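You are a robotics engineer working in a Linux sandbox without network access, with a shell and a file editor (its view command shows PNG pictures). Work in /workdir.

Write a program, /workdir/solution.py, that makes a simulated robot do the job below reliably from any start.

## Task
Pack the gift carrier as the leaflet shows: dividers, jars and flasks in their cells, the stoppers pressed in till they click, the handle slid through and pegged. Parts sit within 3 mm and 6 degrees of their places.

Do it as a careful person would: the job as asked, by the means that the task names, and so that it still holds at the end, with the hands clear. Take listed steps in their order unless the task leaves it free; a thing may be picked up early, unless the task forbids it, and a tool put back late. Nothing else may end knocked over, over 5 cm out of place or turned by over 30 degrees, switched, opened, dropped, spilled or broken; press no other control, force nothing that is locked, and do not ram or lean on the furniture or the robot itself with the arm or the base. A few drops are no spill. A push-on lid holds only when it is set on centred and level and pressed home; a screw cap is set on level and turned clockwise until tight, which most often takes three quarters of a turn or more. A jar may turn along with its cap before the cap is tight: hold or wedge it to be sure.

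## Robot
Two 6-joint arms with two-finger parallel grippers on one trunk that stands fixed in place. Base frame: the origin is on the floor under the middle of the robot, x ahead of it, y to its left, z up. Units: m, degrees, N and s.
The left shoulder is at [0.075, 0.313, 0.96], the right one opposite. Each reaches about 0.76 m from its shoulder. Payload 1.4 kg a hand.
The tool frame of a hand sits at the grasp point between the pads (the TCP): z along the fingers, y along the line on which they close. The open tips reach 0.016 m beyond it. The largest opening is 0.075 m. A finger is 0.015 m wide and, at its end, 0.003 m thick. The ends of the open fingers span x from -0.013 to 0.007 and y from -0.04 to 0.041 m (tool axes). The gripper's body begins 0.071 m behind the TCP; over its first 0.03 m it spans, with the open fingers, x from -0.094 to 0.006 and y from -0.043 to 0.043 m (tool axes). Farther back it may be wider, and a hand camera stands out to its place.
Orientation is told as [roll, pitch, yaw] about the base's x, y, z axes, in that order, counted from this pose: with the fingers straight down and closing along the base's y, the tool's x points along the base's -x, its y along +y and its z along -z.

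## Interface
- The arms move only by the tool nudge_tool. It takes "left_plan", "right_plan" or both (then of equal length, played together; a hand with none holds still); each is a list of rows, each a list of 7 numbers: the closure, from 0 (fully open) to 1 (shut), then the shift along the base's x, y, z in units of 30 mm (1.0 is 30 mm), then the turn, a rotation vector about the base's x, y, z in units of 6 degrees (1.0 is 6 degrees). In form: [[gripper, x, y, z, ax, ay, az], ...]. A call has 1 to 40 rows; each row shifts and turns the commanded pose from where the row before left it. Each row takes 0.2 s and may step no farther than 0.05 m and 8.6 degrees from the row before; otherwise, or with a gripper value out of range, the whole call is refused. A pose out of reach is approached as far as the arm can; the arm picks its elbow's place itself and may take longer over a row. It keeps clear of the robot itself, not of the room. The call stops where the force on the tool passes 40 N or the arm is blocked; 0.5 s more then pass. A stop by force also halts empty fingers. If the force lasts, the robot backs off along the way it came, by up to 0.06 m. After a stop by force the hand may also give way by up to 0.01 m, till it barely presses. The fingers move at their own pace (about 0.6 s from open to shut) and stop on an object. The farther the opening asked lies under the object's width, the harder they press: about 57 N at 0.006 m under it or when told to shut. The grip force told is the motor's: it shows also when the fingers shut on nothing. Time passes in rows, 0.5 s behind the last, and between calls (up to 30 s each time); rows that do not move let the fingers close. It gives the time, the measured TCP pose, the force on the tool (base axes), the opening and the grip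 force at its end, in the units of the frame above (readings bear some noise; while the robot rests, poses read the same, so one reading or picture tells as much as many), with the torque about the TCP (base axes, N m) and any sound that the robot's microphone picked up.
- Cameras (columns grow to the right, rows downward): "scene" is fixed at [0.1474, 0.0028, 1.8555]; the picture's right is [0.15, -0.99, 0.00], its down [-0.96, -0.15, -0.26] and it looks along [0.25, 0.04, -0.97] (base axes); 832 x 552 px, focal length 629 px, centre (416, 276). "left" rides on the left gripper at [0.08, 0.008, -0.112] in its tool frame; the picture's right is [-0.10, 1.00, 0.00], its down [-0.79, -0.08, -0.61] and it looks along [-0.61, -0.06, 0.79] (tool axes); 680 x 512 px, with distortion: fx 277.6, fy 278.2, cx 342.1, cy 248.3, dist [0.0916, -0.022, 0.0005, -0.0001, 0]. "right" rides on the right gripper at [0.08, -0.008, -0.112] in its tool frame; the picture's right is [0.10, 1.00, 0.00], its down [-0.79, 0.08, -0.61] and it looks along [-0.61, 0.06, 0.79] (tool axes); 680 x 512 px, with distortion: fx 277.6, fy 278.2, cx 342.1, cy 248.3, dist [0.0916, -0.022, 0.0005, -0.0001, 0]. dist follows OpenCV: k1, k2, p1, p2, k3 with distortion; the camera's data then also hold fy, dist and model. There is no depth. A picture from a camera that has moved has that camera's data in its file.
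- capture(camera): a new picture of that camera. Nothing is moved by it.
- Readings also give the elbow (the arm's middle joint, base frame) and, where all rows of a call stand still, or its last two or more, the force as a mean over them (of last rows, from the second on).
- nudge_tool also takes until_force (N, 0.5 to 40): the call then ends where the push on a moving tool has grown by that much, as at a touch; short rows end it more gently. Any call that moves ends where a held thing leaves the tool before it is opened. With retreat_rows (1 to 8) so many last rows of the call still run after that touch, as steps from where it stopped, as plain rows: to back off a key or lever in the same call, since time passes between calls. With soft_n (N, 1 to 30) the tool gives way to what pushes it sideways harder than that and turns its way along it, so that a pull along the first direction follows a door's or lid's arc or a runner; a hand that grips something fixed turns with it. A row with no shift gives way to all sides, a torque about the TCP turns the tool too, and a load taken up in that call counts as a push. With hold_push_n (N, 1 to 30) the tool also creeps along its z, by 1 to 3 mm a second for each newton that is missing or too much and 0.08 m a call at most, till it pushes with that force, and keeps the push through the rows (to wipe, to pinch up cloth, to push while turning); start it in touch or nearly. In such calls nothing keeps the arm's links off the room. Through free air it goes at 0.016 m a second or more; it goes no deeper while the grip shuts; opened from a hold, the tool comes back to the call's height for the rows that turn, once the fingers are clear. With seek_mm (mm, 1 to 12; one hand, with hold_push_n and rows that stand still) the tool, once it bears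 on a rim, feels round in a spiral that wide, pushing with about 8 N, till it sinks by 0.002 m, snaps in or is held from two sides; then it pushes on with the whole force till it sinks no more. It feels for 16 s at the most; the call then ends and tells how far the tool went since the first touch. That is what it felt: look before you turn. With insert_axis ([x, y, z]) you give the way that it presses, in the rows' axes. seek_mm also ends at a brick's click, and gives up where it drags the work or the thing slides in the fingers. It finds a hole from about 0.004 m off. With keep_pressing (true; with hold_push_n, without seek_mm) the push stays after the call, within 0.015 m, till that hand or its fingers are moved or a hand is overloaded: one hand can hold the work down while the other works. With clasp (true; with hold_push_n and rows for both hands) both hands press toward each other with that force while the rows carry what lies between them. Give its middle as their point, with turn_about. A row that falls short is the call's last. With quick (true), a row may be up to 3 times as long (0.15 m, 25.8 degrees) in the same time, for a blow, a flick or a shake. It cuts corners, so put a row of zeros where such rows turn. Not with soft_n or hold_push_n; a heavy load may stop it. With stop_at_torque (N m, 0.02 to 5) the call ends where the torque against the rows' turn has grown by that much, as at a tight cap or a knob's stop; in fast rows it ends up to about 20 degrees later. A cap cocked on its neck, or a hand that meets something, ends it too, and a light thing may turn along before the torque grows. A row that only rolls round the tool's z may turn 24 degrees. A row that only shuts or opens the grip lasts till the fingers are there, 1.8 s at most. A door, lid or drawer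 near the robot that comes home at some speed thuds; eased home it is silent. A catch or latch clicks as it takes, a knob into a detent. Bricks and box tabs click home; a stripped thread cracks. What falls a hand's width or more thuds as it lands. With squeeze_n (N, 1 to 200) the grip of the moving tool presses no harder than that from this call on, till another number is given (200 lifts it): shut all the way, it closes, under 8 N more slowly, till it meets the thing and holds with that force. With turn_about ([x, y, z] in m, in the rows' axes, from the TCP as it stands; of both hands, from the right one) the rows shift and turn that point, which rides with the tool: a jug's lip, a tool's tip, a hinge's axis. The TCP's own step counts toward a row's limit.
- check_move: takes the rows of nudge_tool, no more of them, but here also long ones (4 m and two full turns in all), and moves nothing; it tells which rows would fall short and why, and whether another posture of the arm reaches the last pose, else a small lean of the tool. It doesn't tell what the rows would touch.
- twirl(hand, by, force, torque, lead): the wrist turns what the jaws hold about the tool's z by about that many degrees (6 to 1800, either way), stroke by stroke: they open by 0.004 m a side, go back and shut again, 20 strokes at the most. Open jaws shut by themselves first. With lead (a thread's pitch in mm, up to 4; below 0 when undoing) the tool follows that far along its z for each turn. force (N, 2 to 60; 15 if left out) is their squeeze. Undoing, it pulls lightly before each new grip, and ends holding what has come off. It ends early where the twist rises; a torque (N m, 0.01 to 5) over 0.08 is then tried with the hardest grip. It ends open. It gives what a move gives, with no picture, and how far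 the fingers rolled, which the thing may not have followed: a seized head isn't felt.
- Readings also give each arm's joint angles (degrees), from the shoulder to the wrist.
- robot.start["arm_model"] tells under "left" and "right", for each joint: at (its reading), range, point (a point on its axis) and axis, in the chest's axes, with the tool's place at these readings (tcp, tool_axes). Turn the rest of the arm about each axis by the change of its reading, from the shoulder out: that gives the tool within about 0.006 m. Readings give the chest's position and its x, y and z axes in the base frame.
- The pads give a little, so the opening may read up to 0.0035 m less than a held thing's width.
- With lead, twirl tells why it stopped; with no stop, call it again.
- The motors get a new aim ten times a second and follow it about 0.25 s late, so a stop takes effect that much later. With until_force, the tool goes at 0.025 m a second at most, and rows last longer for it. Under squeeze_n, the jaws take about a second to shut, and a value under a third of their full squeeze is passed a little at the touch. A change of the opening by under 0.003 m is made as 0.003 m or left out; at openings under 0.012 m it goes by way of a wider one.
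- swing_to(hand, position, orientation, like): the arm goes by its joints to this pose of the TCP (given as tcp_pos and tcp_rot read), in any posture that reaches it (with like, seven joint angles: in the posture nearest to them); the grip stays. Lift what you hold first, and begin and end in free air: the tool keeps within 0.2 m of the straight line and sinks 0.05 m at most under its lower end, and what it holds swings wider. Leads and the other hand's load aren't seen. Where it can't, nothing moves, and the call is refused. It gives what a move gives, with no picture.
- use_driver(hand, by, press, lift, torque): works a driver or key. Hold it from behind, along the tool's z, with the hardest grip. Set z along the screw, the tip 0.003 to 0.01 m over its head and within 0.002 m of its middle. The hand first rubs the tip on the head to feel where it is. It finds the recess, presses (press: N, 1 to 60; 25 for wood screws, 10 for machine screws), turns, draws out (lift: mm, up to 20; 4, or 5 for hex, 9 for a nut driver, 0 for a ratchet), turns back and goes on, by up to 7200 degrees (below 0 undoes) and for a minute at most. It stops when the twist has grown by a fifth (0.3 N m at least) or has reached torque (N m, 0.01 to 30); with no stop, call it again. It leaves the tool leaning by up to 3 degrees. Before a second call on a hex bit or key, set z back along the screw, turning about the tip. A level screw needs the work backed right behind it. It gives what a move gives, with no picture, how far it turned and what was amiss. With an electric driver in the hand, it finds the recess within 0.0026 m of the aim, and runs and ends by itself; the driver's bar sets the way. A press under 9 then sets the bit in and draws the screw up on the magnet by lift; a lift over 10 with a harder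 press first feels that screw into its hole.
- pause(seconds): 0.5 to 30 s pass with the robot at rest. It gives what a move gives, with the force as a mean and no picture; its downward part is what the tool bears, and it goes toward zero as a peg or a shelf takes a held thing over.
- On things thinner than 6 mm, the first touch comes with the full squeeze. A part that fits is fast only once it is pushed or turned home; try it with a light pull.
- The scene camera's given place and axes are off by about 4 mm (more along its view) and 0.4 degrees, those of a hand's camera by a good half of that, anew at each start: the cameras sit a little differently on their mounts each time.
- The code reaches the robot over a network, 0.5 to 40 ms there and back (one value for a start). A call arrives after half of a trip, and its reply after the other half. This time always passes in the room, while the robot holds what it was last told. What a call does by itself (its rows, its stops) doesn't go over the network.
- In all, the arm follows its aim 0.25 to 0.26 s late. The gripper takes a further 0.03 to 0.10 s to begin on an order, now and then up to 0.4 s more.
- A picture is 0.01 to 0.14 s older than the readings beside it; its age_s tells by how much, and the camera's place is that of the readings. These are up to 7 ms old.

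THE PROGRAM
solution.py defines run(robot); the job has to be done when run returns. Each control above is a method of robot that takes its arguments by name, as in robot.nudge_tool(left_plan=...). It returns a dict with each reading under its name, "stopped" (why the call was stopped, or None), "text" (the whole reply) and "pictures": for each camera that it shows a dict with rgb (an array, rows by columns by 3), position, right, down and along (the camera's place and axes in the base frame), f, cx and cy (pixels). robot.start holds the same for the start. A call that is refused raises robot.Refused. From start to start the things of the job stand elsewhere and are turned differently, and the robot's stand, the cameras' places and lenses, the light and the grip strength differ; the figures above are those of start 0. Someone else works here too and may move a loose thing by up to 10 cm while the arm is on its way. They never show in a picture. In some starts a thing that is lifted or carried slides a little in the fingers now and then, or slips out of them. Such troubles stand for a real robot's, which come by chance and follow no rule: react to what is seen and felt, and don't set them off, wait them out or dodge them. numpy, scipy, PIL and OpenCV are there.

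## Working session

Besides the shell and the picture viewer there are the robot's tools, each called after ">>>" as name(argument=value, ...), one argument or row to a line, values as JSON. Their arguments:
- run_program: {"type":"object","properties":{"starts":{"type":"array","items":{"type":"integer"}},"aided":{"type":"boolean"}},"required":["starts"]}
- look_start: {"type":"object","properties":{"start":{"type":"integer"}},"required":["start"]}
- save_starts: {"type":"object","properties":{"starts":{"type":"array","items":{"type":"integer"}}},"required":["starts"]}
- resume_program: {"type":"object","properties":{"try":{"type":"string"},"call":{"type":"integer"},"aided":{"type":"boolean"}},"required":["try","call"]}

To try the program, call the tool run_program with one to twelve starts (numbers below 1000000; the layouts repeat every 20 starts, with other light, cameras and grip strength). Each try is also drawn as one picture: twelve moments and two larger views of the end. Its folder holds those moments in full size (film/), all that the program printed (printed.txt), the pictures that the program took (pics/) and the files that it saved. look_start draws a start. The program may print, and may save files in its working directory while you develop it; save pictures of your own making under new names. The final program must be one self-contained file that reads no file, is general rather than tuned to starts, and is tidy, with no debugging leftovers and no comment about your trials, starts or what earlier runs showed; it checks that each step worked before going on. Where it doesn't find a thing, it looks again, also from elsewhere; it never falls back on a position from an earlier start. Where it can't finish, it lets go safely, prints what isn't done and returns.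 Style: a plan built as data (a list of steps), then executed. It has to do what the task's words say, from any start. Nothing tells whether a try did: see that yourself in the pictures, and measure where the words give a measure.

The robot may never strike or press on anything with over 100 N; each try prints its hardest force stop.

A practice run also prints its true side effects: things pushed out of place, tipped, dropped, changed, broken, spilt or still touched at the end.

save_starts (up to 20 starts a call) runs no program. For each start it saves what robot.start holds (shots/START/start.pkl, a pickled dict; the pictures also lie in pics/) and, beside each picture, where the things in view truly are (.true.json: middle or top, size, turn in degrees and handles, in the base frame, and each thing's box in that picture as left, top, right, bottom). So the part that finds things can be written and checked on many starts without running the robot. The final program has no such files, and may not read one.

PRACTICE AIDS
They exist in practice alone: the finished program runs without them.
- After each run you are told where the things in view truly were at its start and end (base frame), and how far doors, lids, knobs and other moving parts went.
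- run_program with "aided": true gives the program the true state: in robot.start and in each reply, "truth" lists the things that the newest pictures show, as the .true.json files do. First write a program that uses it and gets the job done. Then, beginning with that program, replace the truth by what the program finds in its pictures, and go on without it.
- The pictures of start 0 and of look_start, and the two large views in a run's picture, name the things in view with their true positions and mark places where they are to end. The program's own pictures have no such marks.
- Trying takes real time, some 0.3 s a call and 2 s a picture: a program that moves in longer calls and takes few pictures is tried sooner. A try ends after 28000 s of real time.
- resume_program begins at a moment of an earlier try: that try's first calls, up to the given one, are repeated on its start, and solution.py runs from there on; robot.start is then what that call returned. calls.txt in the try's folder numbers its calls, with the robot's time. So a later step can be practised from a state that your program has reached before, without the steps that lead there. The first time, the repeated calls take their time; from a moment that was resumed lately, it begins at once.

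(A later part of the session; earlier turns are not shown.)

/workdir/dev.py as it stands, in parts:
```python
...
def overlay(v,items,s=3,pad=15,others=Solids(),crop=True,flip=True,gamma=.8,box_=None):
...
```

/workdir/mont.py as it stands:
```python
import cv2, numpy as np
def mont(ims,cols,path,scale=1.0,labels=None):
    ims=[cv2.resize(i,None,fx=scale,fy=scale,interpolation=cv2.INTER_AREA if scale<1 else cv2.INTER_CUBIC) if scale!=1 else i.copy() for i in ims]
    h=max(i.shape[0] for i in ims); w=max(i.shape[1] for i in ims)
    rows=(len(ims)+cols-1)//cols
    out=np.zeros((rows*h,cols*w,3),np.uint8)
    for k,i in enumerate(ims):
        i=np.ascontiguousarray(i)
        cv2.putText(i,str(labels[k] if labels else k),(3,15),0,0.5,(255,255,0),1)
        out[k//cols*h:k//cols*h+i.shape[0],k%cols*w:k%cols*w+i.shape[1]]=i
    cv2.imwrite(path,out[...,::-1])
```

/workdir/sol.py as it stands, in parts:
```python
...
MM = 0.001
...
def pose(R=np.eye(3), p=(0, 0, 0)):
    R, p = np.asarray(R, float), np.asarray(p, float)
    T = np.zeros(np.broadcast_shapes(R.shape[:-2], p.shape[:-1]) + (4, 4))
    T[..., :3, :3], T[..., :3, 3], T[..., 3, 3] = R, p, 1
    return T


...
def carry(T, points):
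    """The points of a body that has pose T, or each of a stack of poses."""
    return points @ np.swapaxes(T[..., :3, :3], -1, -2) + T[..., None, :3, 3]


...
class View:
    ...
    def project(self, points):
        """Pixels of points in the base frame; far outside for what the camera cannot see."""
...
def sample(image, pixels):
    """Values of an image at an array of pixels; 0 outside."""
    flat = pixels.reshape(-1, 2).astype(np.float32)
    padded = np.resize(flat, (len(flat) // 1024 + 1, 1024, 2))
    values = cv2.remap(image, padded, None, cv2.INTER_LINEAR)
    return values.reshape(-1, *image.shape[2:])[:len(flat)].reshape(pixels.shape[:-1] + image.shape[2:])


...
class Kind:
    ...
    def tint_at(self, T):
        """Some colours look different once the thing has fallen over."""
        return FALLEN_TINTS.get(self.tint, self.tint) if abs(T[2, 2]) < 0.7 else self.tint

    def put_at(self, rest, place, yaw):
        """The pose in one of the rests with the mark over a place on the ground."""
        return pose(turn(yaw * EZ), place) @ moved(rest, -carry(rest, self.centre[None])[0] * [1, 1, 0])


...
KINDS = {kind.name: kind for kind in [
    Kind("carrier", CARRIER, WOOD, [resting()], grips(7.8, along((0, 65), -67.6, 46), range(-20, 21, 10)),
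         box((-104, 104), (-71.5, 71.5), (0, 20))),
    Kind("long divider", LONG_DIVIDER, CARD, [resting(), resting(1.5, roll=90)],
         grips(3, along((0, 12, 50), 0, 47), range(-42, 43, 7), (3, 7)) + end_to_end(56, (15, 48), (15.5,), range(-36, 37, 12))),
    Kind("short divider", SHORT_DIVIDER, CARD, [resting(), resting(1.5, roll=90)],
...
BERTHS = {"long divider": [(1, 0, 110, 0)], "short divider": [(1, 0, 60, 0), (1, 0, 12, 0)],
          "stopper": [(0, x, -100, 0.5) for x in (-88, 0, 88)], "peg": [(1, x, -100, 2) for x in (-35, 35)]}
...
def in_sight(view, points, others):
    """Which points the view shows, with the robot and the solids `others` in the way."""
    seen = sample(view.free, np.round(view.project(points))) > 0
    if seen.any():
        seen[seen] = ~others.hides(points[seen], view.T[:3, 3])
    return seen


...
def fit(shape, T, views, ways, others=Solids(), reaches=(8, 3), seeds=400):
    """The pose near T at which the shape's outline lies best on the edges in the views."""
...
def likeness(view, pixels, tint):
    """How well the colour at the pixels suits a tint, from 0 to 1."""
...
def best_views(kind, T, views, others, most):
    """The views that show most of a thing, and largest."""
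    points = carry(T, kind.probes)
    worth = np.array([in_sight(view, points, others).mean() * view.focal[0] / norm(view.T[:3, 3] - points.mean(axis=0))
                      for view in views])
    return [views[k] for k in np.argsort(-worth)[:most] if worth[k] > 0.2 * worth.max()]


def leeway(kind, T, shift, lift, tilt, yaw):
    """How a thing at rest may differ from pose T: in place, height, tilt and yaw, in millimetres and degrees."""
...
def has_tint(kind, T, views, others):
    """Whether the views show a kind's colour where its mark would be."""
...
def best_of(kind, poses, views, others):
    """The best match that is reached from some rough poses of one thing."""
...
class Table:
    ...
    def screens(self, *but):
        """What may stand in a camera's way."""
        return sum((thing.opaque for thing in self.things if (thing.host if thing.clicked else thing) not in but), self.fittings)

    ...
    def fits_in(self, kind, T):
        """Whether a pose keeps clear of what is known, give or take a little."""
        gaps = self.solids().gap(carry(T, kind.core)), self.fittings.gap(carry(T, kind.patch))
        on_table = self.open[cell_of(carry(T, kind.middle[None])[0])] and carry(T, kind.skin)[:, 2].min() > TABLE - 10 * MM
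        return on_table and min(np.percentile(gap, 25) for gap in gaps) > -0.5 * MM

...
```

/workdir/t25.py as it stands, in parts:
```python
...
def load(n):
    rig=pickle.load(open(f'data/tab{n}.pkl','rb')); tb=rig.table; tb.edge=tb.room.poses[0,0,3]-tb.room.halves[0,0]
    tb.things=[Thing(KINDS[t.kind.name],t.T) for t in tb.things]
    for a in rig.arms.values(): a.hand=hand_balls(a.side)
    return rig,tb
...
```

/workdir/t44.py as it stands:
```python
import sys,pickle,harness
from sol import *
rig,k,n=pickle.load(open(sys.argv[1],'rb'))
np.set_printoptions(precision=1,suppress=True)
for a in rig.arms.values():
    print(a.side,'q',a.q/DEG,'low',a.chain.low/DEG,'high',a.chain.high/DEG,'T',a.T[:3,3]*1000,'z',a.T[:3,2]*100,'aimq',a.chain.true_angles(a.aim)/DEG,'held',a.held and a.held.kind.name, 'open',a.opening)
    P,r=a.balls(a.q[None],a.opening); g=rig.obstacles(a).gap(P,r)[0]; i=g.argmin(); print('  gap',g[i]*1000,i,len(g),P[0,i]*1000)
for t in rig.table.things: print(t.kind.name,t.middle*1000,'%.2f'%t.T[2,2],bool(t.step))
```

```bash
cd /workdir && cat src/j_find.py
```

```text
# ---------------------------------------------------------------- finding things

CELL = 3 * MM
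CLUTTER_HEIGHT = 140
AREA = np.stack(np.meshgrid(np.arange(0.15, 0.78, CELL), np.arange(-0.72, 0.78, CELL), 0.0, indexing="ij"), -1)[:, :, 0]


def cell_of(point):
    return tuple(np.clip(np.round((point[..., :2] - AREA[0, 0, :2]) / CELL).astype(int), 0, np.array(AREA.shape[:2]) - 1).T)


def likeness(view, pixels, tint):
    """How well the colour at the pixels suits a tint, from 0 to 1."""
    if "tones" not in view.cache:
        lightness, a, b = np.moveaxis(lab_image(view), -1, 0)
        hue, chroma, light = np.arctan2(b, a) / np.float32(DEG), np.hypot(a, b), lightness + 16
        wood = (np.abs(hue - WOOD[0]) < WOOD[1]) & (chroma > 25) & (view.free > 0)
        usual = [np.percentile(tone[wood], share) if wood.sum() > 500 else default
                 for tone, share, default in ((hue, 50, WOOD[0]), (light, 80, 78), (chroma / light, 30, 0.45))]
        view.cache["tones"] = np.dstack([hue - usual[0] + WOOD[0], light / usual[1], chroma / light / usual[2]]).astype(np.float32)
    off = (sample(view.cache["tones"], np.round(pixels))[..., :len(tint) // 2] - tint[::2]) / tint[1::2]
    return np.exp(-0.5 * dot(off, off))


def tint_map(views, tint, points):
    """How well the views agree that a tint is at each of the points; the nearer a view, the more it counts."""
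    total, count = 0.0, 0.3
    for view in views:
        pixels = view.project(points)
        sight = view.T[:3, 3] - points
        weight = sample(view.free, np.round(pixels)) * np.maximum(sight[..., 2], 0) * view.focal[0] / 1000 / dot(sight, sight)
        total, count = total + weight * likeness(view, pixels, tint), count + weight
    return np.float32(total / count)


def spots_of(mark, votes, yaws):
    """Where a mark that lies about the origin covers votes and has none round it: how well, the place and the yaw."""
    reach = int(norm(mark.halves).max() / CELL) + 6
    span = np.stack(np.meshgrid(*[np.arange(-reach, reach + 1) * CELL] * 2, 0.0, indexing="ij"), -1)[:, :, 0]
    found = []
    for yaw in yaws * DEG:
        gap = mark.gap(span @ turn(yaw * EZ))
        inside, around = gap < CELL / 2, (gap > CELL) & (gap < 5 * CELL)
        response = cv2.filter2D(votes, -1, np.float32(inside / inside.sum() - around / around.sum()))
        peaks = (response == cv2.dilate(response, np.ones((7, 7)))) & (response > 0.07)
        found += zip(response[peaks], AREA[peaks], itertools.repeat(yaw))
    return found


def find_board(shape, side, views, green):
    """A board is an oblong with the table's green all round it, within reach on its own side of the robot."""
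    found = spots_of(Solids(np.eye(4), shape.solids.halves[0], [False]), 1 - green, np.arange(-114, -65, 2))
    found, matches = [spot for spot in found if spot[1][1] * side > 0 and spot[1][0] < 0.62], []
    while found and len(matches) < 3:
        _, place, yaw = max(found, key=lambda spot: spot[0])
        found = [spot for spot in found if norm(spot[1] - place) > 20 * MM or abs(spot[2] - yaw) > 5 * DEG]
        T = pose(turn(yaw * EZ), place + BOARD * EZ)
        matches.append(fit(shape, T, views, freedom((4, 4, 8), (0.7, 0.7, 1.2)), reaches=(16, 10, 6, 3, 2), seeds=1200))
    if not matches:
        raise Lost("a board is not in sight")
    return max(matches, key=lambda match: match.score)


def best_views(kind, T, views, others, most):
    """The views that show most of a thing, and largest."""
    points = carry(T, kind.probes)
    worth = np.array([in_sight(view, points, others).mean() * view.focal[0] / norm(view.T[:3, 3] - points.mean(axis=0))
                      for view in views])
    return [views[k] for k in np.argsort(-worth)[:most] if worth[k] > 0.2 * worth.max()]


def leeway(kind, T, shift, lift, tilt, yaw):
    """How a thing at rest may differ from pose T: in place, height, tilt and yaw, in millimetres and degrees."""
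    ways = freedom((shift, shift, lift), (tilt, tilt, yaw))
    if kind.round:
        ways[3:] -= np.outer(T[:3, 2], T[:3, 2] @ ways[3:])
    ways[:3] += np.cross(T[:3, :3] @ kind.middle, ways[3:].T).T
    return ways


def has_tint(kind, T, views, others):
    """Whether the views show a kind's colour where its mark would be."""
    points = carry(T, kind.patch)
    weights, values = [], []
    for view in views:
        values.append(likeness(view, view.project(points[in_sight(view, points, others)]), kind.tint_at(T)))
        weights.append(np.full(len(values[-1]), view.focal[0] / norm(view.T[:3, 3] - T[:3, 3])))
    return np.concatenate(weights) @ (np.concatenate(values) - 0.24) > 0


def best_of(kind, poses, views, others):
    """The best match that is reached from some rough poses of one thing."""
    size, shape = kind.radius / MM, kind.shape
    views = best_views(kind, poses[0], views, others, 10)

    def merit(match):
        return match.score * (match.count > 15 * len(views))

    ways = min(2 + size / 8, 7), 1.5, 5 if kind.filled else 150 / size, 12 if kind.round else 3
    rough = [fit(shape, T, views[:5], leeway(kind, T, *ways), others, (14, 10, 6) if size > 30 else (8,)) for T in poses]
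    best = max((fit(shape, match.T, views, leeway(kind, match.T, 2, 2, 200 / size, 200 / size), others, (5, 3, 2))
                for match in sorted(rough, key=merit)[-3:]), key=merit) if views else Match(poses[0])
    if not merit(best) or not has_tint(kind, best.T, views, others):
        return Match(best.T)
    for _ in range(3 * (best.score < kind.sure + 0.05)):
        best = max(best, fit(shape, best.T, views, leeway(kind, best.T, 3, 3, 8, 8), others, (12, 6, 3, 2), 1500), key=merit)
    return best


class Table:
    """The table with its two boards and its clutter, and the things of the job on it."""

    def __init__(self, views, boards, points):
        self.things, self.lost, self.bad_spots, self.berth = [], [], [], np.zeros(2)
        self.lay(boards)
        on_board = self.fittings.gap(AREA + (BOARD - 5 * MM) * EZ)
        green = tint_map(views, GREEN, AREA + TABLE * EZ) > 0.5
        first, last = np.argmax(green.mean(axis=1) > 0.2), np.argmax(green.mean(axis=0) > 0.2)
        top = (AREA[..., 0] > AREA[first, 0, 0]) & (AREA[..., 1] > AREA[0, last, 1])
        patches = cv2.morphologyEx(np.uint8(top & ~green & (on_board > 12 * MM)), cv2.MORPH_OPEN, np.ones((23, 23)))
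        patches = cv2.connectedComponents(patches)[1]
        clutter = np.isin(patches, np.r_[patches[-1], patches[:, -1]]) & (patches > 0)
        self.edge = AREA[first, 0, 0]
        self.open = top & ~clutter & (AREA[..., 0] < max(T[0, 3] for T in boards) + 0.24)
        self.room = box((self.edge / MM, 2000), (AREA[0, last, 1] / MM, 2000), (0, TABLE / MM))
        for column in range(0, AREA.shape[1] - 6, 7):
            taken = clutter[:, column:column + 7].any(axis=1)
            if taken.any():
                x, y = AREA[np.argmax(taken), column, :2] / MM
                self.room += box((x, 1200), (y, y + 21), (TABLE / MM, TABLE / MM + CLUTTER_HEIGHT))
        tall = points[(points[:, 2] > TABLE + CLUTTER_HEIGHT * MM) & (points[:, 0] > boards[0][0, 3] + 0.15)] / MM
        if len(tall) > 10:
            low, high = np.percentile(tall, [3, 97], axis=0)
            self.room += box((low[0] - 15, 1200), (low[1] - 50, high[1] + 50), (TABLE / MM, high[2] + 60))
        self.open &= self.room.gap(AREA + (TABLE + 0.1) * EZ) > 0

    def lay(self, boards):
        self.boards = boards
        self.fittings = GLASS_BOARD.solids.at(boards[0]) + CARD_BOARD.solids.at(boards[1])
        self.ground = np.where(self.fittings.gap(AREA + (BOARD - 5 * MM) * EZ) < 0, BOARD, TABLE)

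    def follow_boards(self, views):
        """Notes where the boards are now, for they can be pushed."""
        self.lay([fit(shape, T, views, freedom((8, 8, 0), (0, 0, 2)), self.solids(), (24, 12, 6, 3, 2), 1500).T
                  for shape, T in zip((GLASS_BOARD, CARD_BOARD), self.boards)])

    def others(self, *but):
        """All things but these and the small parts that ride on them."""
        return [thing for thing in self.things if thing not in but and not (thing.step and thing.step.on and thing.host in but)]

    def riders(self, thing):
        """The solids of the small parts that ride on a thing."""
        return sum((each.solids for each in self.things if each.host is thing and each.step.on), Solids())

    def solids(self, *but):
        return sum((thing.solids for thing in self.others(*but)), Solids())

    def screens(self, *but):
        """What may stand in a camera's way."""
        return sum((thing.opaque for thing in self.things if (thing.host if thing.clicked else thing) not in but), self.fittings)

    def of(self, kind):
        return [thing for thing in self.things if thing.kind is kind]

    @property
    def carrier(self):
        return next(iter(self.of(KINDS["carrier"])), None)

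    def put(self, thing, T):
        """Notes a thing's new pose; what rides on it moves along."""
        for rider in self.things + self.lost:
            if rider.host is thing:
                self.put(rider, T @ inverse(thing.T) @ rider.T)
        thing.T = T

    def lose(self, thing):
        self.things.remove(thing)
        self.lost.append(thing)
        for rider in [rider for rider in self.things if rider.host is thing]:
            self.lose(rider)

    def regain(self, thing):
        self.lost.remove(thing)
        self.things.append(thing)
        for rider in [rider for rider in self.lost if rider.host is thing]:
            self.regain(rider)

    def found(self, kind, T):
        """Notes a find, which is the nearest of the lost things of its kind, or else a new one."""
        lost = [thing for thing in self.lost if thing.kind is kind and not thing.host]
        if not lost:
            return self.things.append(Thing(kind, T))
        thing = min(lost, key=lambda each: norm(each.T[:3, 3] - T[:3, 3]))
        self.put(thing, Thing(kind, T).twin_near(thing.T))
        return self.regain(thing)

    def guesses(self, kind, views):
        """Groups of rough poses, one for each berth of a kind and each spot that the colours suggest, the best first."""
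        for board, *place in BERTHS.get(kind.name, []):
            yield [self.boards[board] @ pose(p=np.array(place) * MM)]
        views, pieces = [copy.copy(view) for view in views], self.screens().skins(1)[len(self.fittings.poses):]
        for view in views:
            view.cover(view.pieces + pieces)
        found, allowed = [], self.open & (self.ground < BOARD) if kind.shape is CARRIER else self.open
        for rest in kind.rests:
            centre = carry(rest, kind.centre[None])[0]
            points = AREA + (self.ground + centre[2])[..., None] * EZ
            maps = [tint_map(views, kind.tint_at(rest), points)]
            if centre[2] < 40 * MM:
                not_green = tint_map(views, ANY_TINT, points) - tint_map(views, GREEN, points)
                maps.append(np.where(self.ground < BOARD, 0.5 * maps[0] + 0.5 * not_green ** 4, 0.5 * maps[0]))
            yaws = np.arange(-180, 0, 4) if not kind.round else np.arange(0, 180, 45 if abs(rest[2, 2]) < 0.9 else 180)
            for votes in maps:
                spots = [spot for spot in spots_of(kind.mark.at(moved(rest, -centre)), votes * allowed, yaws) if allowed[cell_of(spot[1])]]
                found += [(merit + (rank < 2), *spot) for rank, (merit, *spot) in enumerate(sorted(spots, key=lambda spot: -spot[0]))]
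        found.sort(key=lambda spot: -spot[0])
        while found:
            _, place, yaw = found[0]
            found = [spot for spot in found if norm(spot[1] - place) > kind.radius / 4 + 6 * MM
                     or not kind.round and abs(np.sin(spot[2] - yaw)) > 0.15]
            heights = {self.ground[cell_of(place[:2] + step)] for step in circle(15 * MM, 8)} if allowed is self.open else {TABLE}
            yield [kind.put_at(rest, place + height * EZ, each) for height in sorted(heights) for rest in kind.rests
                   for each in (np.arange(12) * 30 * DEG if kind.round and abs(rest[2, 2]) < 0.9 else [yaw])]

    def fits_in(self, kind, T):
        """Whether a pose keeps clear of what is known, give or take a little."""
        gaps = self.solids().gap(carry(T, kind.core)), self.fittings.gap(carry(T, kind.patch))
        on_table = self.open[cell_of(carry(T, kind.middle[None])[0])] and carry(T, kind.skin)[:, 2].min() > TABLE - 10 * MM
        return on_table and min(np.percentile(gap, 25) for gap in gaps) > -0.5 * MM

    def search(self, kind, views, hints, patience):
        """Adds the things of a kind that are missing, as far as the views show them; they may be at the poses `hints`."""
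        wanted, doubtful = CONTENTS.get(kind.name, 1), []
        if len(self.of(kind)) == wanted:
            return
        groups = ([T for T in poses if self.fits_in(kind, T)] for poses in self.guesses(kind, views))
        for poses in itertools.chain(([T] for T in hints), itertools.islice(filter(None, groups), patience + 2 * wanted)):
            match = best_of(kind, poses, views, self.screens())
            if match.score < kind.sure:
                doubtful += [match] * bool(match.score > kind.sure - 0.1)
            elif self.fits_in(kind, match.T):
                self.found(kind, match.T)
            if len(self.of(kind)) == wanted:
                return
        for match in sorted(doubtful, key=lambda match: -match.score):
            if len(self.of(kind)) < wanted and self.fits_in(kind, match.T):
                self.found(kind, match.T)
```

```bash
cd /workdir && export OMP_NUM_THREADS=1; python t44.py runs/044_start85/ck149.pkl; cat > t76.py <<'E'
import sys,pickle,harness,sol
from sol import *
from dev import overlay,mont
rig,V=pickle.load(open(sys.argv[1],'rb')); tb=rig.table; kind=KINDS[sys.argv[2]]; p=np.array(json.loads(sys.argv[3])) if 0 else np.array(eval(sys.argv[3]))
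[v.cache.pop("tones",0) for v in V]
T=kind.put_at(kind.rests[0],p,0)
print('fits',tb.fits_in(kind,T), 'berth',[ (tb.boards[b]@pose(p=np.array(pl)*MM))[:3,3] for b,*pl in BERTHS.get(kind.name,[])])
m=best_of(kind,[T],V,tb.screens()); print(m.score,m.count,m.T[:3,3],kind.sure)
vs=best_views(kind,T,V,tb.screens(),10)
m=fit(kind.shape,T,vs,leeway(kind,T,3,1,1,1),tb.screens(),(8,5,3,2)); print(m.score,m.count,m.T[:3,3],has_tint(kind,m.T,vs,tb.screens()))
for v in vs:
    pts=carry(m.T,kind.patch); px=v.project(pts[in_sight(v,pts,tb.screens())]); l=likeness(v,px,kind.tint_at(m.T))
    if len(px): print(v.name,len(px),l.mean().round(2),np.median(sample(v.cache['tones'],np.round(px)),axis=0).round(2))
print(kind.tint_at(m.T))
mont([overlay(v,[(kind.shape,m.T)],others=tb.screens(),pad=40,box_=260) for v in vs],5,'v/x.jpg')
E
python t76.py runs/044_start85/tour786.pkl "apricot jar" "[0.468,0.22,0.77]"
```

```text
left q [ 36.7 -88.7  76.5  93.9  -5.5  37. ] low [-173.  -178.     8.   -74.2  -88.  -118. ] high [148.   28.  161.3 101.8  88.  118. ] T [ 266.1  475.8 1034.1] z [ 18.1   1.  -98.3] aimq [ 37.  -88.9  76.9  94.   -5.9  37. ] held None open 0.0752
  gap 30.0 0 177 [ 274.3  514.8 1021.8]
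right q [-36.8 -88.2  75.9  94.3   5.4 -37.7] low [-148.  -178.     8.   -74.2  -88.  -118. ] high [173.   28.  161.2 101.8  88.  118. ] T [ 272.  -471.4 1034.8] z [ 17.5  -0.7 -98.4] aimq [-36.9 -88.8  76.7  94.1   5.8 -37.2] held None open 0.0752
  gap 30.0 0 177 [ 278.8 -432.4 1021.5]
carrier [485.4 -45.8 846.7] 1.00 False
long divider [ 599.6 -360.9  799.2] 1.00 False
short divider [ 549.5 -355.8  799.3] 1.00 False
short divider [ 502.3 -350.9  799.1] 1.00 False
handle [ 449.  -408.6  786.8] 1.00 False
ajvar jar [461.3 139.1 818.1] 1.00 False
plum butter jar [460.  315.1 818.7] 1.00 False
flask [543.6 331.6 827.9] 1.00 False
flask [560.6 227.6 827.3] 1.00 False
flask [560.7 140.  827.7] 1.00 False
peg [ 532.1 -441.1  778.3] -0.02 False
peg [ 387.9 -456.8  778.1] 0.02 False
stopper [347.1 200.8 783.8] 1.00 False
stopper [357.7  95.  782.9] 1.00 False
stopper [351.9 289.3 784.2] 1.00 False
fits True berth []
0.0 0 [0.46 0.23 0.77] 0.48
0.6148053167586771 1700 [0.46 0.23 0.77] False
left 65 0.0 [83.76  1.07  0.67]
left 72 0.0 [86.01  1.12  0.55]
left 72 0.01 [81.23  1.18  0.53]
left 72 0.0 [74.48  1.06  0.74]
left 72 0.0 [75.64  1.03  0.77]
right 72 0.13 [54.88  1.26  0.45]
right 72 0.18 [55.41  1.31  0.43]
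scene 72 0.16 [53.18  1.18  0.52]
left 72 0.01 [76.41  1.11  0.57]
left 17 0.0 [74.6   1.08  0.47]
(59.5, 3.5, 1.11, 0.09)
```

```bash
cd /workdir && cat src/e_parts.py
```

```text
# ---------------------------------------------------------------- the things of the job
# Each has its origin in the middle of its underside as it stands in the carrier, and x along its length.

def carrier_shape():
    solids = [box((-104, 104), (-71.5, 71.5), (0, 5))]
    edges = [prism(oblong((-96.3, 96.3), (-63.7, 63.7)), 2, (5, 5), hollow=True, sides=False)[4:]]
    for s in (1, -1):
        end, side = (s * 104.2, s * 96.3), (s * 71.5, s * 63.7)
        solids += [box((-104, 104), side, (0, 49.2)), box(end, (-71.5, 71.5), (0, 49.2)), box(end, (-20, 20), (0, 140.3)),
                   box(end, (-20, 20), (159.7, 172)), box(end, (7.8, 20), (140, 160)), box(end, (-20, -7.8), (140, 160))]
        edges += [prism(oblong((-104.2, 104.2), (0, 49.2)), 1, side),
                  prism(mirrored([(63.7, 0), (63.7, 49.2), (20, 49.2), (20, 172.1)]), 0, end),
                  prism(oblong((-7.8, 7.8), (140.3, 159.7)), 0, end, hollow=True)]
    return Shape(solids, edges, spacing=5)


def divider_shape(half_outline):
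    length = max(x for x, _ in half_outline)
    return Shape([box((-length, length), (-1.5, 1.5), (0, 56))], [prism(mirrored(half_outline), 1, (-1.5, 1.5))], spacing=4)


def handle_shape():
    edges = [block((-128, 128), (-7, 7), (0, 18)), hole(3.6, -116, 0, 18), hole(3.6, 116, 0, 18)]
    for s in (1, -1):
        edges.append(prism(oblong((-4, 4), (3, 15)), 0, (s * 134, s * 134), sides=False)[(4 if s > 0 else 0):][:4])
        edges.append([[(s * 128, y * 7, 9 + z * 9), (s * 134, y * 4, 9 + z * 6), (s, 2 * y, 0), (s, 0, 2 * z)]
                      for y in (1, -1) for z in (1, -1)])
    return Shape([box((-128, 128), (-7, 7), (0, 18)), box((-134, 134), (-4, 4), (3, 15))], edges, spacing=4)


def board_shape(width, depth, fittings, holes):
    blocks = [((-width / 2, width / 2), (-depth / 2, depth / 2), (-10, -0.5))] + fittings
    return Shape([box(*b) for b in blocks], [block(*b) for b in blocks] + [hole(*h) for h in holes], spacing=8)


CARRIER = carrier_shape()
LONG_DIVIDER = divider_shape([(90.5, 0), (95.5, 5), (95.5, 56), (36.5, 56), (34.4, 51), (34.4, 28),
                              (30.6, 28), (30.6, 51), (28.5, 56)])
SHORT_DIVIDER = divider_shape([(1.9, 28), (1.9, 5), (4, 0), (58, 0), (63, 5), (63, 53.5), (60.5, 56)])
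HANDLE = handle_shape()
JAR = Shape([drum(28, 0, 74), drum(23, 74, 96)], rims=[(22.9, 95.7, 1), (22.9, 83, -1), (24, 3, -1)],
            flanks=[((22.9, 83), (22.9, 95)), ((25.5, 5), (25.5, 66)), ((25.5, 69), (20.9, 77)), ((27.9, 8), (27.9, 66))],
            opaque=[drum(24.8, 4, 68), drum(19.5, 68, 83), drum(22.6, 83.3, 95.4)])
FLASK, STOPPERED_FLASK = (
    Shape([drum(28, 0, 58), drum(23, 58, 68), drum(17.5, 68, 78), drum(12.3, 78, 115)],
          rims=[(12.9, 75.6, 1), (24, 2, -1), *rims],
          flanks=[((24.6, 5), (24.6, 52)), ((23.5, 55), (13, 75)), ((27.9, 8), (27.9, 54)), ((26.2, 58), (14.1, 79)),
                  ((11.8, 84), (12.5, 112)), *flanks],
          opaque=[drum(24, 3, 53), drum(18, 53, 64), drum(12, 64, 75), *opaque])
    for rims, flanks, opaque in (([(12, 115, 1)], [((8.1, 101), (8.1, 113))], []),
                                 ([(12.3, 130.1, 1), (12.2, 117, -1)] * 3, [((12.3, 117.5), (12.3, 130))] * 3, [drum(12.3, 117, 130.2)])))
STOPPER = Shape([drum(12.3, 13, 27), drum(7.3, 0, 13)], rims=[(12.3, 26.2, 1), (12.2, 13.1, -1), (6.7, 0.3, -1)],
                flanks=[((12.3, 13.5), (12.3, 26)), ((7.3, 2), (7.3, 13))], spacing=2,
                opaque=[drum(12.3, 13, 26.3), drum(7, 0, 13)])
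PEG = Shape([drum(6.9, 24, 40), drum(3, 0, 24)], rims=[(6.8, 39.6, 1), (6.5, 24.2, -1), (1.8, 0.3, -1)],
            flanks=[((6.9, 25), (6.9, 39)), ((3.05, 5), (3.05, 24)), ((2, 0.5), (3.05, 4.5))], spacing=1.5,
            opaque=[drum(6.9, 24, 40), drum(3, 4, 24)])
GLASS_BOARD = board_shape(270, 270, [((-110, 110), (-115, -85), (0, 13.7))], [(8.1, x, -100, 13.7) for x in (-88, 0, 88)])
CARD_BOARD = board_shape(
    280, 270,
    [((-x, x), (y + s * 2.2, y + s * 7.8), (0, 11.7)) for x, y in ((80, 110), (55, 60), (55, 12)) for s in (1, -1)]
    + [((x - 5, x + 5), (-60, -20), (0, 8)) for x in (-80, 80)] + [((-70, 70), (-115, -85), (0, 26))],
    [(3.6, x, -100, 26) for x in (-35, 35)])


def resting(height=0.0, tilt=0.0, roll=0.0):
    """The pose of a thing at rest, seen from the ground under it; in millimetres and degrees."""
    return pose(turn(EY * tilt * DEG) @ turn(EX * roll * DEG), EZ * height * MM)


def grips(width, places, leans, depths=(0,), cost=0.0):
    """Ways to hold a thing: the tool's pose in the thing's frame, the width between the pads and a cost.

    The pads close along the thing's y on one of the `places`, which lies `depths` millimetres beyond the tool's
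    origin, and the fingers lean by one of the `leans` from pointing down. Later depths cost more.
    """
    return [(pose(turn(EY * lean * DEG) @ DOWN, np.array(place) * MM) @ pose(p=np.array([-0.5, 0, -depth]) * MM),
             width * MM, cost + 0.3 * rank)
            for place in places for lean in leans for rank, depth in enumerate(depths)]


class Kind:
    """A sort of thing, with its poses at rest and the ways to hold it.

    `mark` is the part of it that has the colour `tint`: a hue in degrees, then a lightness and perhaps a saturation in
    relation to the boards, each followed by its spread. A match of its outline is beyond doubt from the score `sure` on.
    """

    def __init__(self, name, shape, tint, rests, holds, mark=None, sure=0.58, filled=False):
        self.name, self.shape, self.tint, self.rests, self.filled = name, shape, tint, rests, filled
        self.mark, self.sure = mark or shape.solids, sure
        self.patch = Solids(self.mark.poses, 0.7 * self.mark.halves, self.mark.round).skins(6 * MM)[0]
        self.round = bool(shape.solids.round.all())
        self.skin = np.concatenate(shape.solids.skins(9 * MM))
        self.middle = (self.skin.min(axis=0) + self.skin.max(axis=0)) / 2
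        self.radius = norm(self.skin - self.middle).max()
        self.centre, self.probes = self.mark.poses[0, :3, 3], self.skin[::len(self.skin) // 14]
        self.core = self.middle + 0.7 * (self.skin - self.middle)
        spins = turn(np.arange(0, 360, 12 if self.round else 180)[:, None] * EZ * DEG)
        if shape is HANDLE:
            spins = np.r_[spins, spins @ turn(np.pi * EX)]
        self.twins = pose(spins, self.middle - spins @ self.middle if shape is HANDLE else np.zeros(3))
        self.stopovers = rests[:2 if filled else 1] + [resting(12.3, 90), resting(20.8, 110)] * (shape is STOPPER)
        self.grips, self.widths, self.costs = (np.array(column) for column in zip(*holds))

    def tint_at(self, T):
        """Some colours look different once the thing has fallen over."""
        return FALLEN_TINTS.get(self.tint, self.tint) if abs(T[2, 2]) < 0.7 else self.tint

    def put_at(self, rest, place, yaw):
        """The pose in one of the rests with the mark over a place on the ground."""
        return pose(turn(yaw * EZ), place) @ moved(rest, -carry(rest, self.centre[None])[0] * [1, 1, 0])


def end_to_end(length, offsets=(0,), depths=(10, 12.5), leans=(0,)):
    """Ways to hold a low thing by its top and its underside, at some offsets along its x."""
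    across = pose(turn(EX * 90 * DEG), EZ * length / 2 * MM)
    return [(across @ grip, *rest) for lean in leans
            for grip, *rest in grips(length, along(offsets, 0, 0), [lean], np.add(depths, abs(lean) / 10), cost=1)]


def up(*heights):
    return [(0, 0, height) for height in heights]


def along(places, y, z):
    return [(s * x, y, z) for x in places for s in ((1, -1) if x else (1,))]


def jar_kind(name, tint):
    holds = (grips(46, up(90), range(-84, 85, 7), (3, 5, 7)) + grips(56, up(40, 52), range(-133, 134, 14), cost=1))
    return Kind(name, JAR, tint, [resting(), resting(28, 90)], holds, drum(23, 83, 96), 0.48, True)


GREEN, WOOD, CARD, APRICOT = (140, 25, 0.75, 0.6), (70, 9, 0.9, 0.5), (65.5, 3.5, 0.75, 0.15), (59.5, 3.5, 1.11, 0.09)
ANY_TINT = (0, np.inf)
FALLEN_TINTS = {CARD: (67, 2.2, 1.02, 0.15), APRICOT: (62, 4.5, 0.97, 0.17, 1.7, 0.45)}
KINDS = {kind.name: kind for kind in [
    Kind("carrier", CARRIER, WOOD, [resting()], grips(7.8, along((0, 65), -67.6, 46), range(-20, 21, 10)),
         box((-104, 104), (-71.5, 71.5), (0, 20))),
    Kind("long divider", LONG_DIVIDER, CARD, [resting(), resting(1.5, roll=90)],
         grips(3, along((0, 12, 50), 0, 47), range(-42, 43, 7), (3, 7)) + end_to_end(56, (15, 48), (15.5,), range(-36, 37, 12))),
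    Kind("short divider", SHORT_DIVIDER, CARD, [resting(), resting(1.5, roll=90)],
         grips(3, along((18, 28, 38), 0, 47), range(-42, 43, 7), (3, 7)) + end_to_end(56, (15, 42), (15.5,), range(-36, 37, 12))),
    Kind("handle", HANDLE, (58, 3.5, 0.75, 0.2), [resting(), resting(8), resting(7, roll=90), resting(15, roll=90)],
         grips(14, along((118,), 0, 9), range(-56, 57, 7), (5, 8)) + grips(14, along((0, 40), 0, 9), range(-45, 46, 15), (8,))),
    jar_kind("ajvar jar", (42, 6, 0.8, 0.3)),
    jar_kind("plum butter jar", (-22, 20, 0.7, 0.4)),
    jar_kind("apricot jar", APRICOT),
    Kind("flask", FLASK, (76, 10, 0.73, 0.1), [resting(), resting(28, 91)],
         grips(24, up(100), range(-84, 85, 7), (0, 6)) + grips(56, up(36, 48), range(-133, 134, 14), cost=1),
         drum(25, 10, 60), 0.48, True),
    Kind("peg", PEG, (45, 6, 0.73, 0.25), [resting(6.9, 90), resting(), resting(40, 180)],
         grips(13.8, up(32.5), range(-175, 176, 7), (9, 11, 13)) + end_to_end(40)
         + grips(6, up(9, 14), (-105, -90, -75, -60, 60, 75, 90, 105), (11, 13), cost=1), drum(6.9, 24, 40)),
    Kind("stopper", STOPPER, (57, 6, 0.58, 0.22), [resting(), resting(6.5, 67), resting(27, 180), resting(12.3, 90)],
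         grips(24.6, up(20.5), range(-175, 176, 7), (9, 11.5)) + end_to_end(27), drum(12.3, 13, 27), 0.55)]}
CONTENTS = {"short divider": 2, "flask": 3, "peg": 2, "stopper": 3}
BERTHS = {"long divider": [(1, 0, 110, 0)], "short divider": [(1, 0, 60, 0), (1, 0, 12, 0)],
          "stopper": [(0, x, -100, 0.5) for x in (-88, 0, 88)], "peg": [(1, x, -100, 2) for x in (-35, 35)]}


class Thing:
    """A thing on the table. Once packed, it has the `step` that it fulfils and the `host` that it rides on."""

    def __init__(self, kind, T):
        self.kind, self.shape, self.T = kind, kind.shape, T
        self.step = self.host = None
        self.clicked, self.settled, self.refits, self.shunned = False, True, 0, 0
        self.handicap = np.zeros((2, len(kind.grips)))

    @property
    def solids(self):
        return self.kind.shape.solids.at(self.T)

    @property
    def opaque(self):
        return self.kind.shape.opaque.at(self.T)

    @property
    def middle(self):
        return carry(self.T, self.kind.middle[None])[0]

    def twin_near(self, T):
        """Of the poses in which the thing looks the same as now, the one nearest to T."""
        if self.kind.round:
            return self.T @ pose(turn(EZ * heading(self.T[:3, :3].T @ T[:3, 0])))
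        return min(self.T @ self.kind.twins, key=lambda twin: norm(step_to(twin, T)[3:]))


# ---------------------------------------------------------------- the hand

OPEN = 75 * MM
FINGER = np.array([(16, 6, -5, 2.5), (0, 6.7, -20, 4.6), (-13, 7.4, -32, 7), (-35, 8, -53, 15.5),
                   (-47, 8.6, -80, 20.5), (-55, 9, -86, 24), (-72, 10, -86, 24)])


def hand_solids(side):
    """The hand without its fingers: plate, plug, motor, and the camera on its rod."""
    y = 8 * SIDES[side]
    return (box((-94, 10), (-43, 43), (-86, -62)) + box((-94, -72), (-20, 20), (-108, -86)) + drum(29, -200, -86, x=-44)
            + box((-16, 75), (y - 4, y + 4), (-127, -119)) + box((72, 98), (y - 10, y + 10), (-134, -106)))


def finger_solids(opening):
    return sum((box((back, front), (s * opening / 2 / MM, s * (opening / 2 / MM + thick)), (z, ahead))
                for (ahead, *_), (z, front, back, thick) in zip(FINGER, FINGER[1:]) for s in (1, -1)), Solids())


def finger_pieces(opening):
    """Both fingers as convex sets of points; FINGER lists height, front, back and thickness."""
    rings = np.array([[(x, y, z) for x in (front, back) for y in (0, thick)] for z, front, back, thick in FINGER]) * MM
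    pieces = [np.concatenate(np.linspace(a, b, 3)) for a, b in zip(rings, rings[1:])]
    return [(piece + EY * opening / 2) * [1, s, 1] for piece in pieces for s in (1, -1)]


def finger_balls():
    rows = []
    for z in (14, 10, 5, 0, -6, -13, -21, -30, -40, -50, -60):
        front, back, thick = (np.interp(-z, -FINGER[:, 0], FINGER[:, k]) for k in (1, 2, 3))
        count = int((front - back - thick) / max(0.8 * thick, 6)) + 2
        rows += [(x, thick / 2, z, thick / 2) for x in np.linspace(back + thick / 2, front - thick / 2, count)]
    return np.array(rows)


FINGER_BALLS = finger_balls()


def hand_balls(side):
    """Balls that fill the shut hand: middles, radii, and how they move as it opens.

    The farther from the tips, the more they allow for error.
    """
    y = 8 * SIDES[side]
    rows = np.array([*FINGER_BALLS, *FINGER_BALLS * [1, -1, 1, 1],
                     *[(x, s, -74, 13) for x in np.linspace(-83, -1, 6) for s in np.linspace(-32, 32, 5)],
                     *[(x, s, z, 4) for x in (-91, 7) for s in (-40, 40) for z in (-66, -82)],
                     *[(-44, 0, z, 30) for z in range(-100, -190, -20)], (-83, -10, -98, 13), (-83, 10, -98, 13),
                     *[(x, y, -123, 5) for x in range(-8, 75, 11)], (85, y, -120, 15)])
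    rows[:, 3] += 0.025 * norm(rows[:, :3] - [0, 0, 16])
    moving = np.arange(len(rows)) < 2 * len(FINGER_BALLS)
    return rows[:, :3] * MM, rows[:, 3] * MM, np.outer(np.sign(rows[:, 1]) * moving / 2, EY)


def finger_outline(opening):
    """The edges by which a hand's camera sees its own open fingers."""
    corners = np.array([(6.2, 0, 15.35), (6.2, 2.8, 15.35), (7.4, 6.85, -13.1), (8.5, 21.25, -50.6),
                        (-5.4, 0, 15.35), (-28.6, 0, -15.6)]) + EY * opening / 2 / MM
    edges = [[corners[a] * [1, s, 1], corners[b] * [1, s, 1], EX, EX] for a, b in ((0, 1), (1, 2), (2, 3), (4, 5)) for s in (1, -1)]
    return Shape([], [edges], spacing=1.2)
```

View /workdir/v/x.jpg

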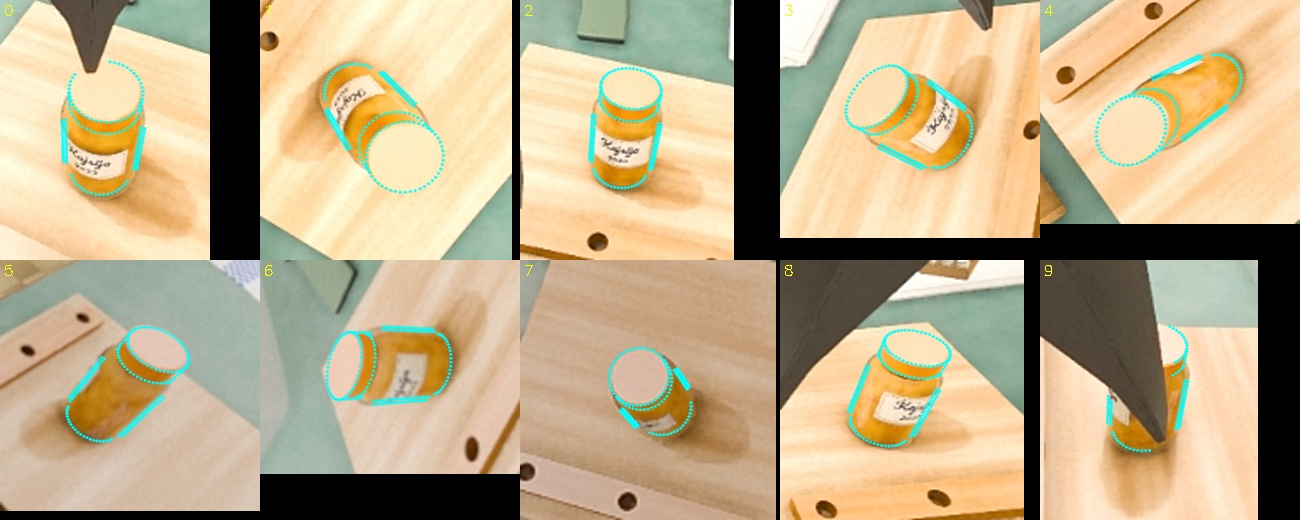

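```bash
cd /workdir && cat t21.py; ls data | tr '\n' ' '; ls runs/*/tour*.pkl | wc -l; du -sh runs data; df -h . | tail -1; cat dev.py | head -60
```

```text
from dev import *
import sys, sol
ob=sol.best_of; LOG=[]
def bo(*a):
    m=ob(*a); LOG.append(m); return m
sol.best_of=bo
for n in map(int,sys.argv[1:]):
    rig,V,X=calibrated(n,'cal'); B=X['boards']; t0=time.time(); tr=truth(n); [v.cache.pop("tones",0) for v in V]
    tb=Table(V,B,X['pts']); out=[]
    for name,kind in KINDS.items():
        LOG.clear(); tb.search(kind,V,[],12); want=CONTENTS.get(name,1)
        if len(tb.of(kind))<want or len(LOG)>want+len(BERTHS.get(name,[]))+2: out.append(name[:4]+('!! ' if len(tb.of(kind))<want else ' ')+' '.join('%.2f'%m.score for m in LOG if m.score>.42)+' (%d)'%len(LOG))
    P=np.array([t.middle for t in tb.things]); Q=np.array([min((u['centre'] for u in tr if kname(u)==t.kind.name),key=lambda c:norm(c-t.middle)) for t in tb.things])
    ok=norm(P-Q)<.04; R=Rotation.align_vectors((Q[ok]-Q[ok].mean(0))*[1,1,0],(P[ok]-P[ok].mean(0))*[1,1,0])[0].as_matrix(); E=((P-P[ok].mean(0)*[1,1,0])@R.T+Q[ok].mean(0)*[1,1,0]-Q)*1000
    print(n,'%.0fs'%(time.time()-t0),'mean z %.1f sd'%E[:,2].mean(),E.std(0).round(1),[(t.kind.name,e.round(1).tolist()) for t,e in zip(tb.things,E) if norm(e)>4],' | '.join(out),flush=True)

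cal0.pkl cal1.pkl cal10.pkl cal11.pkl cal12.pkl cal13.pkl cal14.pkl cal15.pkl cal16.pkl cal17.pkl cal18.pkl cal19.pkl cal2.pkl cal3.pkl cal4.pkl cal5.pkl cal6.pkl cal7.pkl cal8.pkl cal9.pkl cand0.pkl cand10.pkl col.pkl lev0.pkl lev1.pkl lev10.pkl lev11.pkl lev12.pkl lev13.pkl lev14.pkl lev15.pkl lev16.pkl lev17.pkl lev18.pkl lev19.pkl lev2.pkl lev3.pkl lev4.pkl lev5.pkl lev6.pkl lev7.pkl lev8.pkl lev9.pkl route16.pkl routet3.pkl routet8.pkl tab0.pkl tab1.pkl tab10.pkl tab11.pkl tab12.pkl tab13.pkl tab14.pkl tab15.pkl tab16.pkl tab17.pkl tab18.pkl tab19.pkl tab2.pkl tab3.pkl tab4.pkl tab5.pkl tab6.pkl tab7.pkl tab8.pkl tab9.pkl 52
12G	runs
541M	data
/dev/vda        252G   14G   68G  18% /
import pickle,time
from sol import *
from mont import mont
np.set_printoptions(precision=2,suppress=True,linewidth=200)
def rpy(r,p,y): return Rotation.from_euler('xyz',[r,p,y],degrees=True).as_matrix()@DOWN
U=np.array([1000]*3+[1/DEG]*3)
def loadlog(path):
    D=pickle.load(open(path,'rb')); chains={h:Chain(D['start'],h) for h in SIDES}; V=[]
    for l in D['log']:
        h=l['cam']
        if h=='scene': v=View(h,l['pic'])
        else:
            v=View(h,l['pic'],None,l['read'][h+'_opening'])
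            v.read=pose(v.T[:3,:3]@chains[h].given_mount[:3,:3].T,l['read'][h+'_tcp_pos'])
        v.tag=l['tag']; v.all=l['read']; V.append(v)
    return D,chains,V
def ortho(v,T,xr,yr,s=8,grid=10,gamma=0.8):
    """picture of the plane z=0 of frame T; x to the right, y up (mm)"""
    xs=np.arange(xr[0],xr[1],1/s)+.5/s; ys=np.arange(yr[1],yr[0],-1/s)-.5/s
    P=np.stack([*np.meshgrid(xs,ys),np.zeros((len(ys),len(xs)))],-1)*MM
    uv=v.project(P@T[:3,:3].T+T[:3,3]).astype(np.float32)
    im=cv2.remap(v.rgb,uv,None,cv2.INTER_CUBIC); im=(255*(im/255.)**gamma).astype(np.uint8)
    o=im.copy()
    for x in np.arange(np.ceil(xr[0]/grid)*grid,xr[1],grid):
        u=int((x-xr[0])*s); cv2.line(o,(u,0),(u,len(ys)),(0,255,255),1); cv2.putText(im,'%d'%x,(u+1,len(ys)-3),0,.35,(255,255,255),1)
    for y in np.arange(np.ceil(yr[0]/grid)*grid,yr[1],grid):
        u=int((yr[1]-y)*s); cv2.line(o,(0,u),(len(xs),u),(0,255,255),1); cv2.putText(im,'%d'%y,(1,u-1),0,.35,(255,255,255),1)
    return cv2.addWeighted(im,.75,o,.25,0)
def plane(T,o,x,y): return T@pose(np.stack([x,y,np.cross(x,y)],1),np.array(o)*MM)
def tpose(t):
    c=np.array(t['centre']); c[2]=t['foot_top_z'][0]; return pose(turn(EZ*t['yaw']*DEG),c)
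def overlay(v,items,s=3,pad=15,others=Solids(),crop=True,flip=True,gamma=.8,box_=None):
    P=[]
    for sh,T in items:
        p,t,seen=sh.outline(carry(inverse(T),v.T[None,:3,3])[0]); p=carry(T,p[seen]); p=p[in_sight(v,p,others+sh.opaque.at(T))]; P.append(v.project(p))
    A=np.concatenate(P)
    lo,hi=(np.maximum(A.min(0)-pad,0).astype(int),np.minimum(A.max(0)+pad,v.size).astype(int)) if len(A) and crop else (np.array([0,0]),v.size)
    if box_ is not None: s=min(box_/(hi-lo).max(),8)
    im=cv2.resize(v.rgb[lo[1]:hi[1],lo[0]:hi[0]],None,fx=s,fy=s,interpolation=cv2.INTER_CUBIC); im=(255*(im/255.)**gamma).astype(np.uint8)
    for k,p in enumerate(P):
        for u in ((p-lo+.5)*s-.5): cv2.circle(im,tuple((u*16).astype(int)),14,[(0,255,255),(255,255,255),(0,255,0),(255,0,255),(80,120,255)][k%5],-1,cv2.LINE_AA,4)
    return im[::-1,::-1] if flip and v.name!='scene' else im
def fitdims(make,d0,insts,V,free=None,iters=(5,3,2,2,2),vs=(.5,.12),verbose=True,others=None,centres=None):
    """joint fit of dimensions, instance poses (list of [T,ways]) and small view corrections; make(d)-> shape or list of shapes per instance"""
    d=dict(d0); keys=free or list(d); insts=[[T,w] for T,w in insts]; VT=[v.T.copy() for v in V]
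    ofs=np.cumsum([len(keys)]+[w.shape[1] for _,w in insts]); n=ofs[-1]+6*len(V); tot=np.zeros(n)
    if centres is not None: tot[ofs[-1]:]=np.concatenate([step_to(c,v.T)/np.repeat([vs[0]*MM,vs[1]*DEG],3) for c,v in zip(centres,V)])
    mk=lambda d:(lambda s:s if isinstance(s,list) else [s]*len(insts))(make(d))
    for reach in iters:
        S=mk(d); SS=[]
        for k in keys:
            e=dict(d); e[k]+=1e-4; SS.append(mk(e))
        Js=[];Wh=[];St=[]
        for vi,v in enumerate(V):
            for ii,(T,w) in enumerate(insts):
                eye=carry(inverse(T),v.T[None,:3,3])[0]; p,t,seen=S[ii].outline(eye); P=carry(T,p); t=t@T[:3,:3].T
                oth=sum([S[j].opaque.at(insts[j][0]) for j in range(len(insts))],others or Solids())
                seen&=in_sight(v,P,oth)&(abs(np.sum(unit(P-v.T[:3,3])*t,-1))<.97)
                if seen.sum()<5: continue
                P=P[seen]; px=v.project(P); nr=unit(v.project(P+1e-4*t[seen])-px)[:,::-1]*[-1,1]
```

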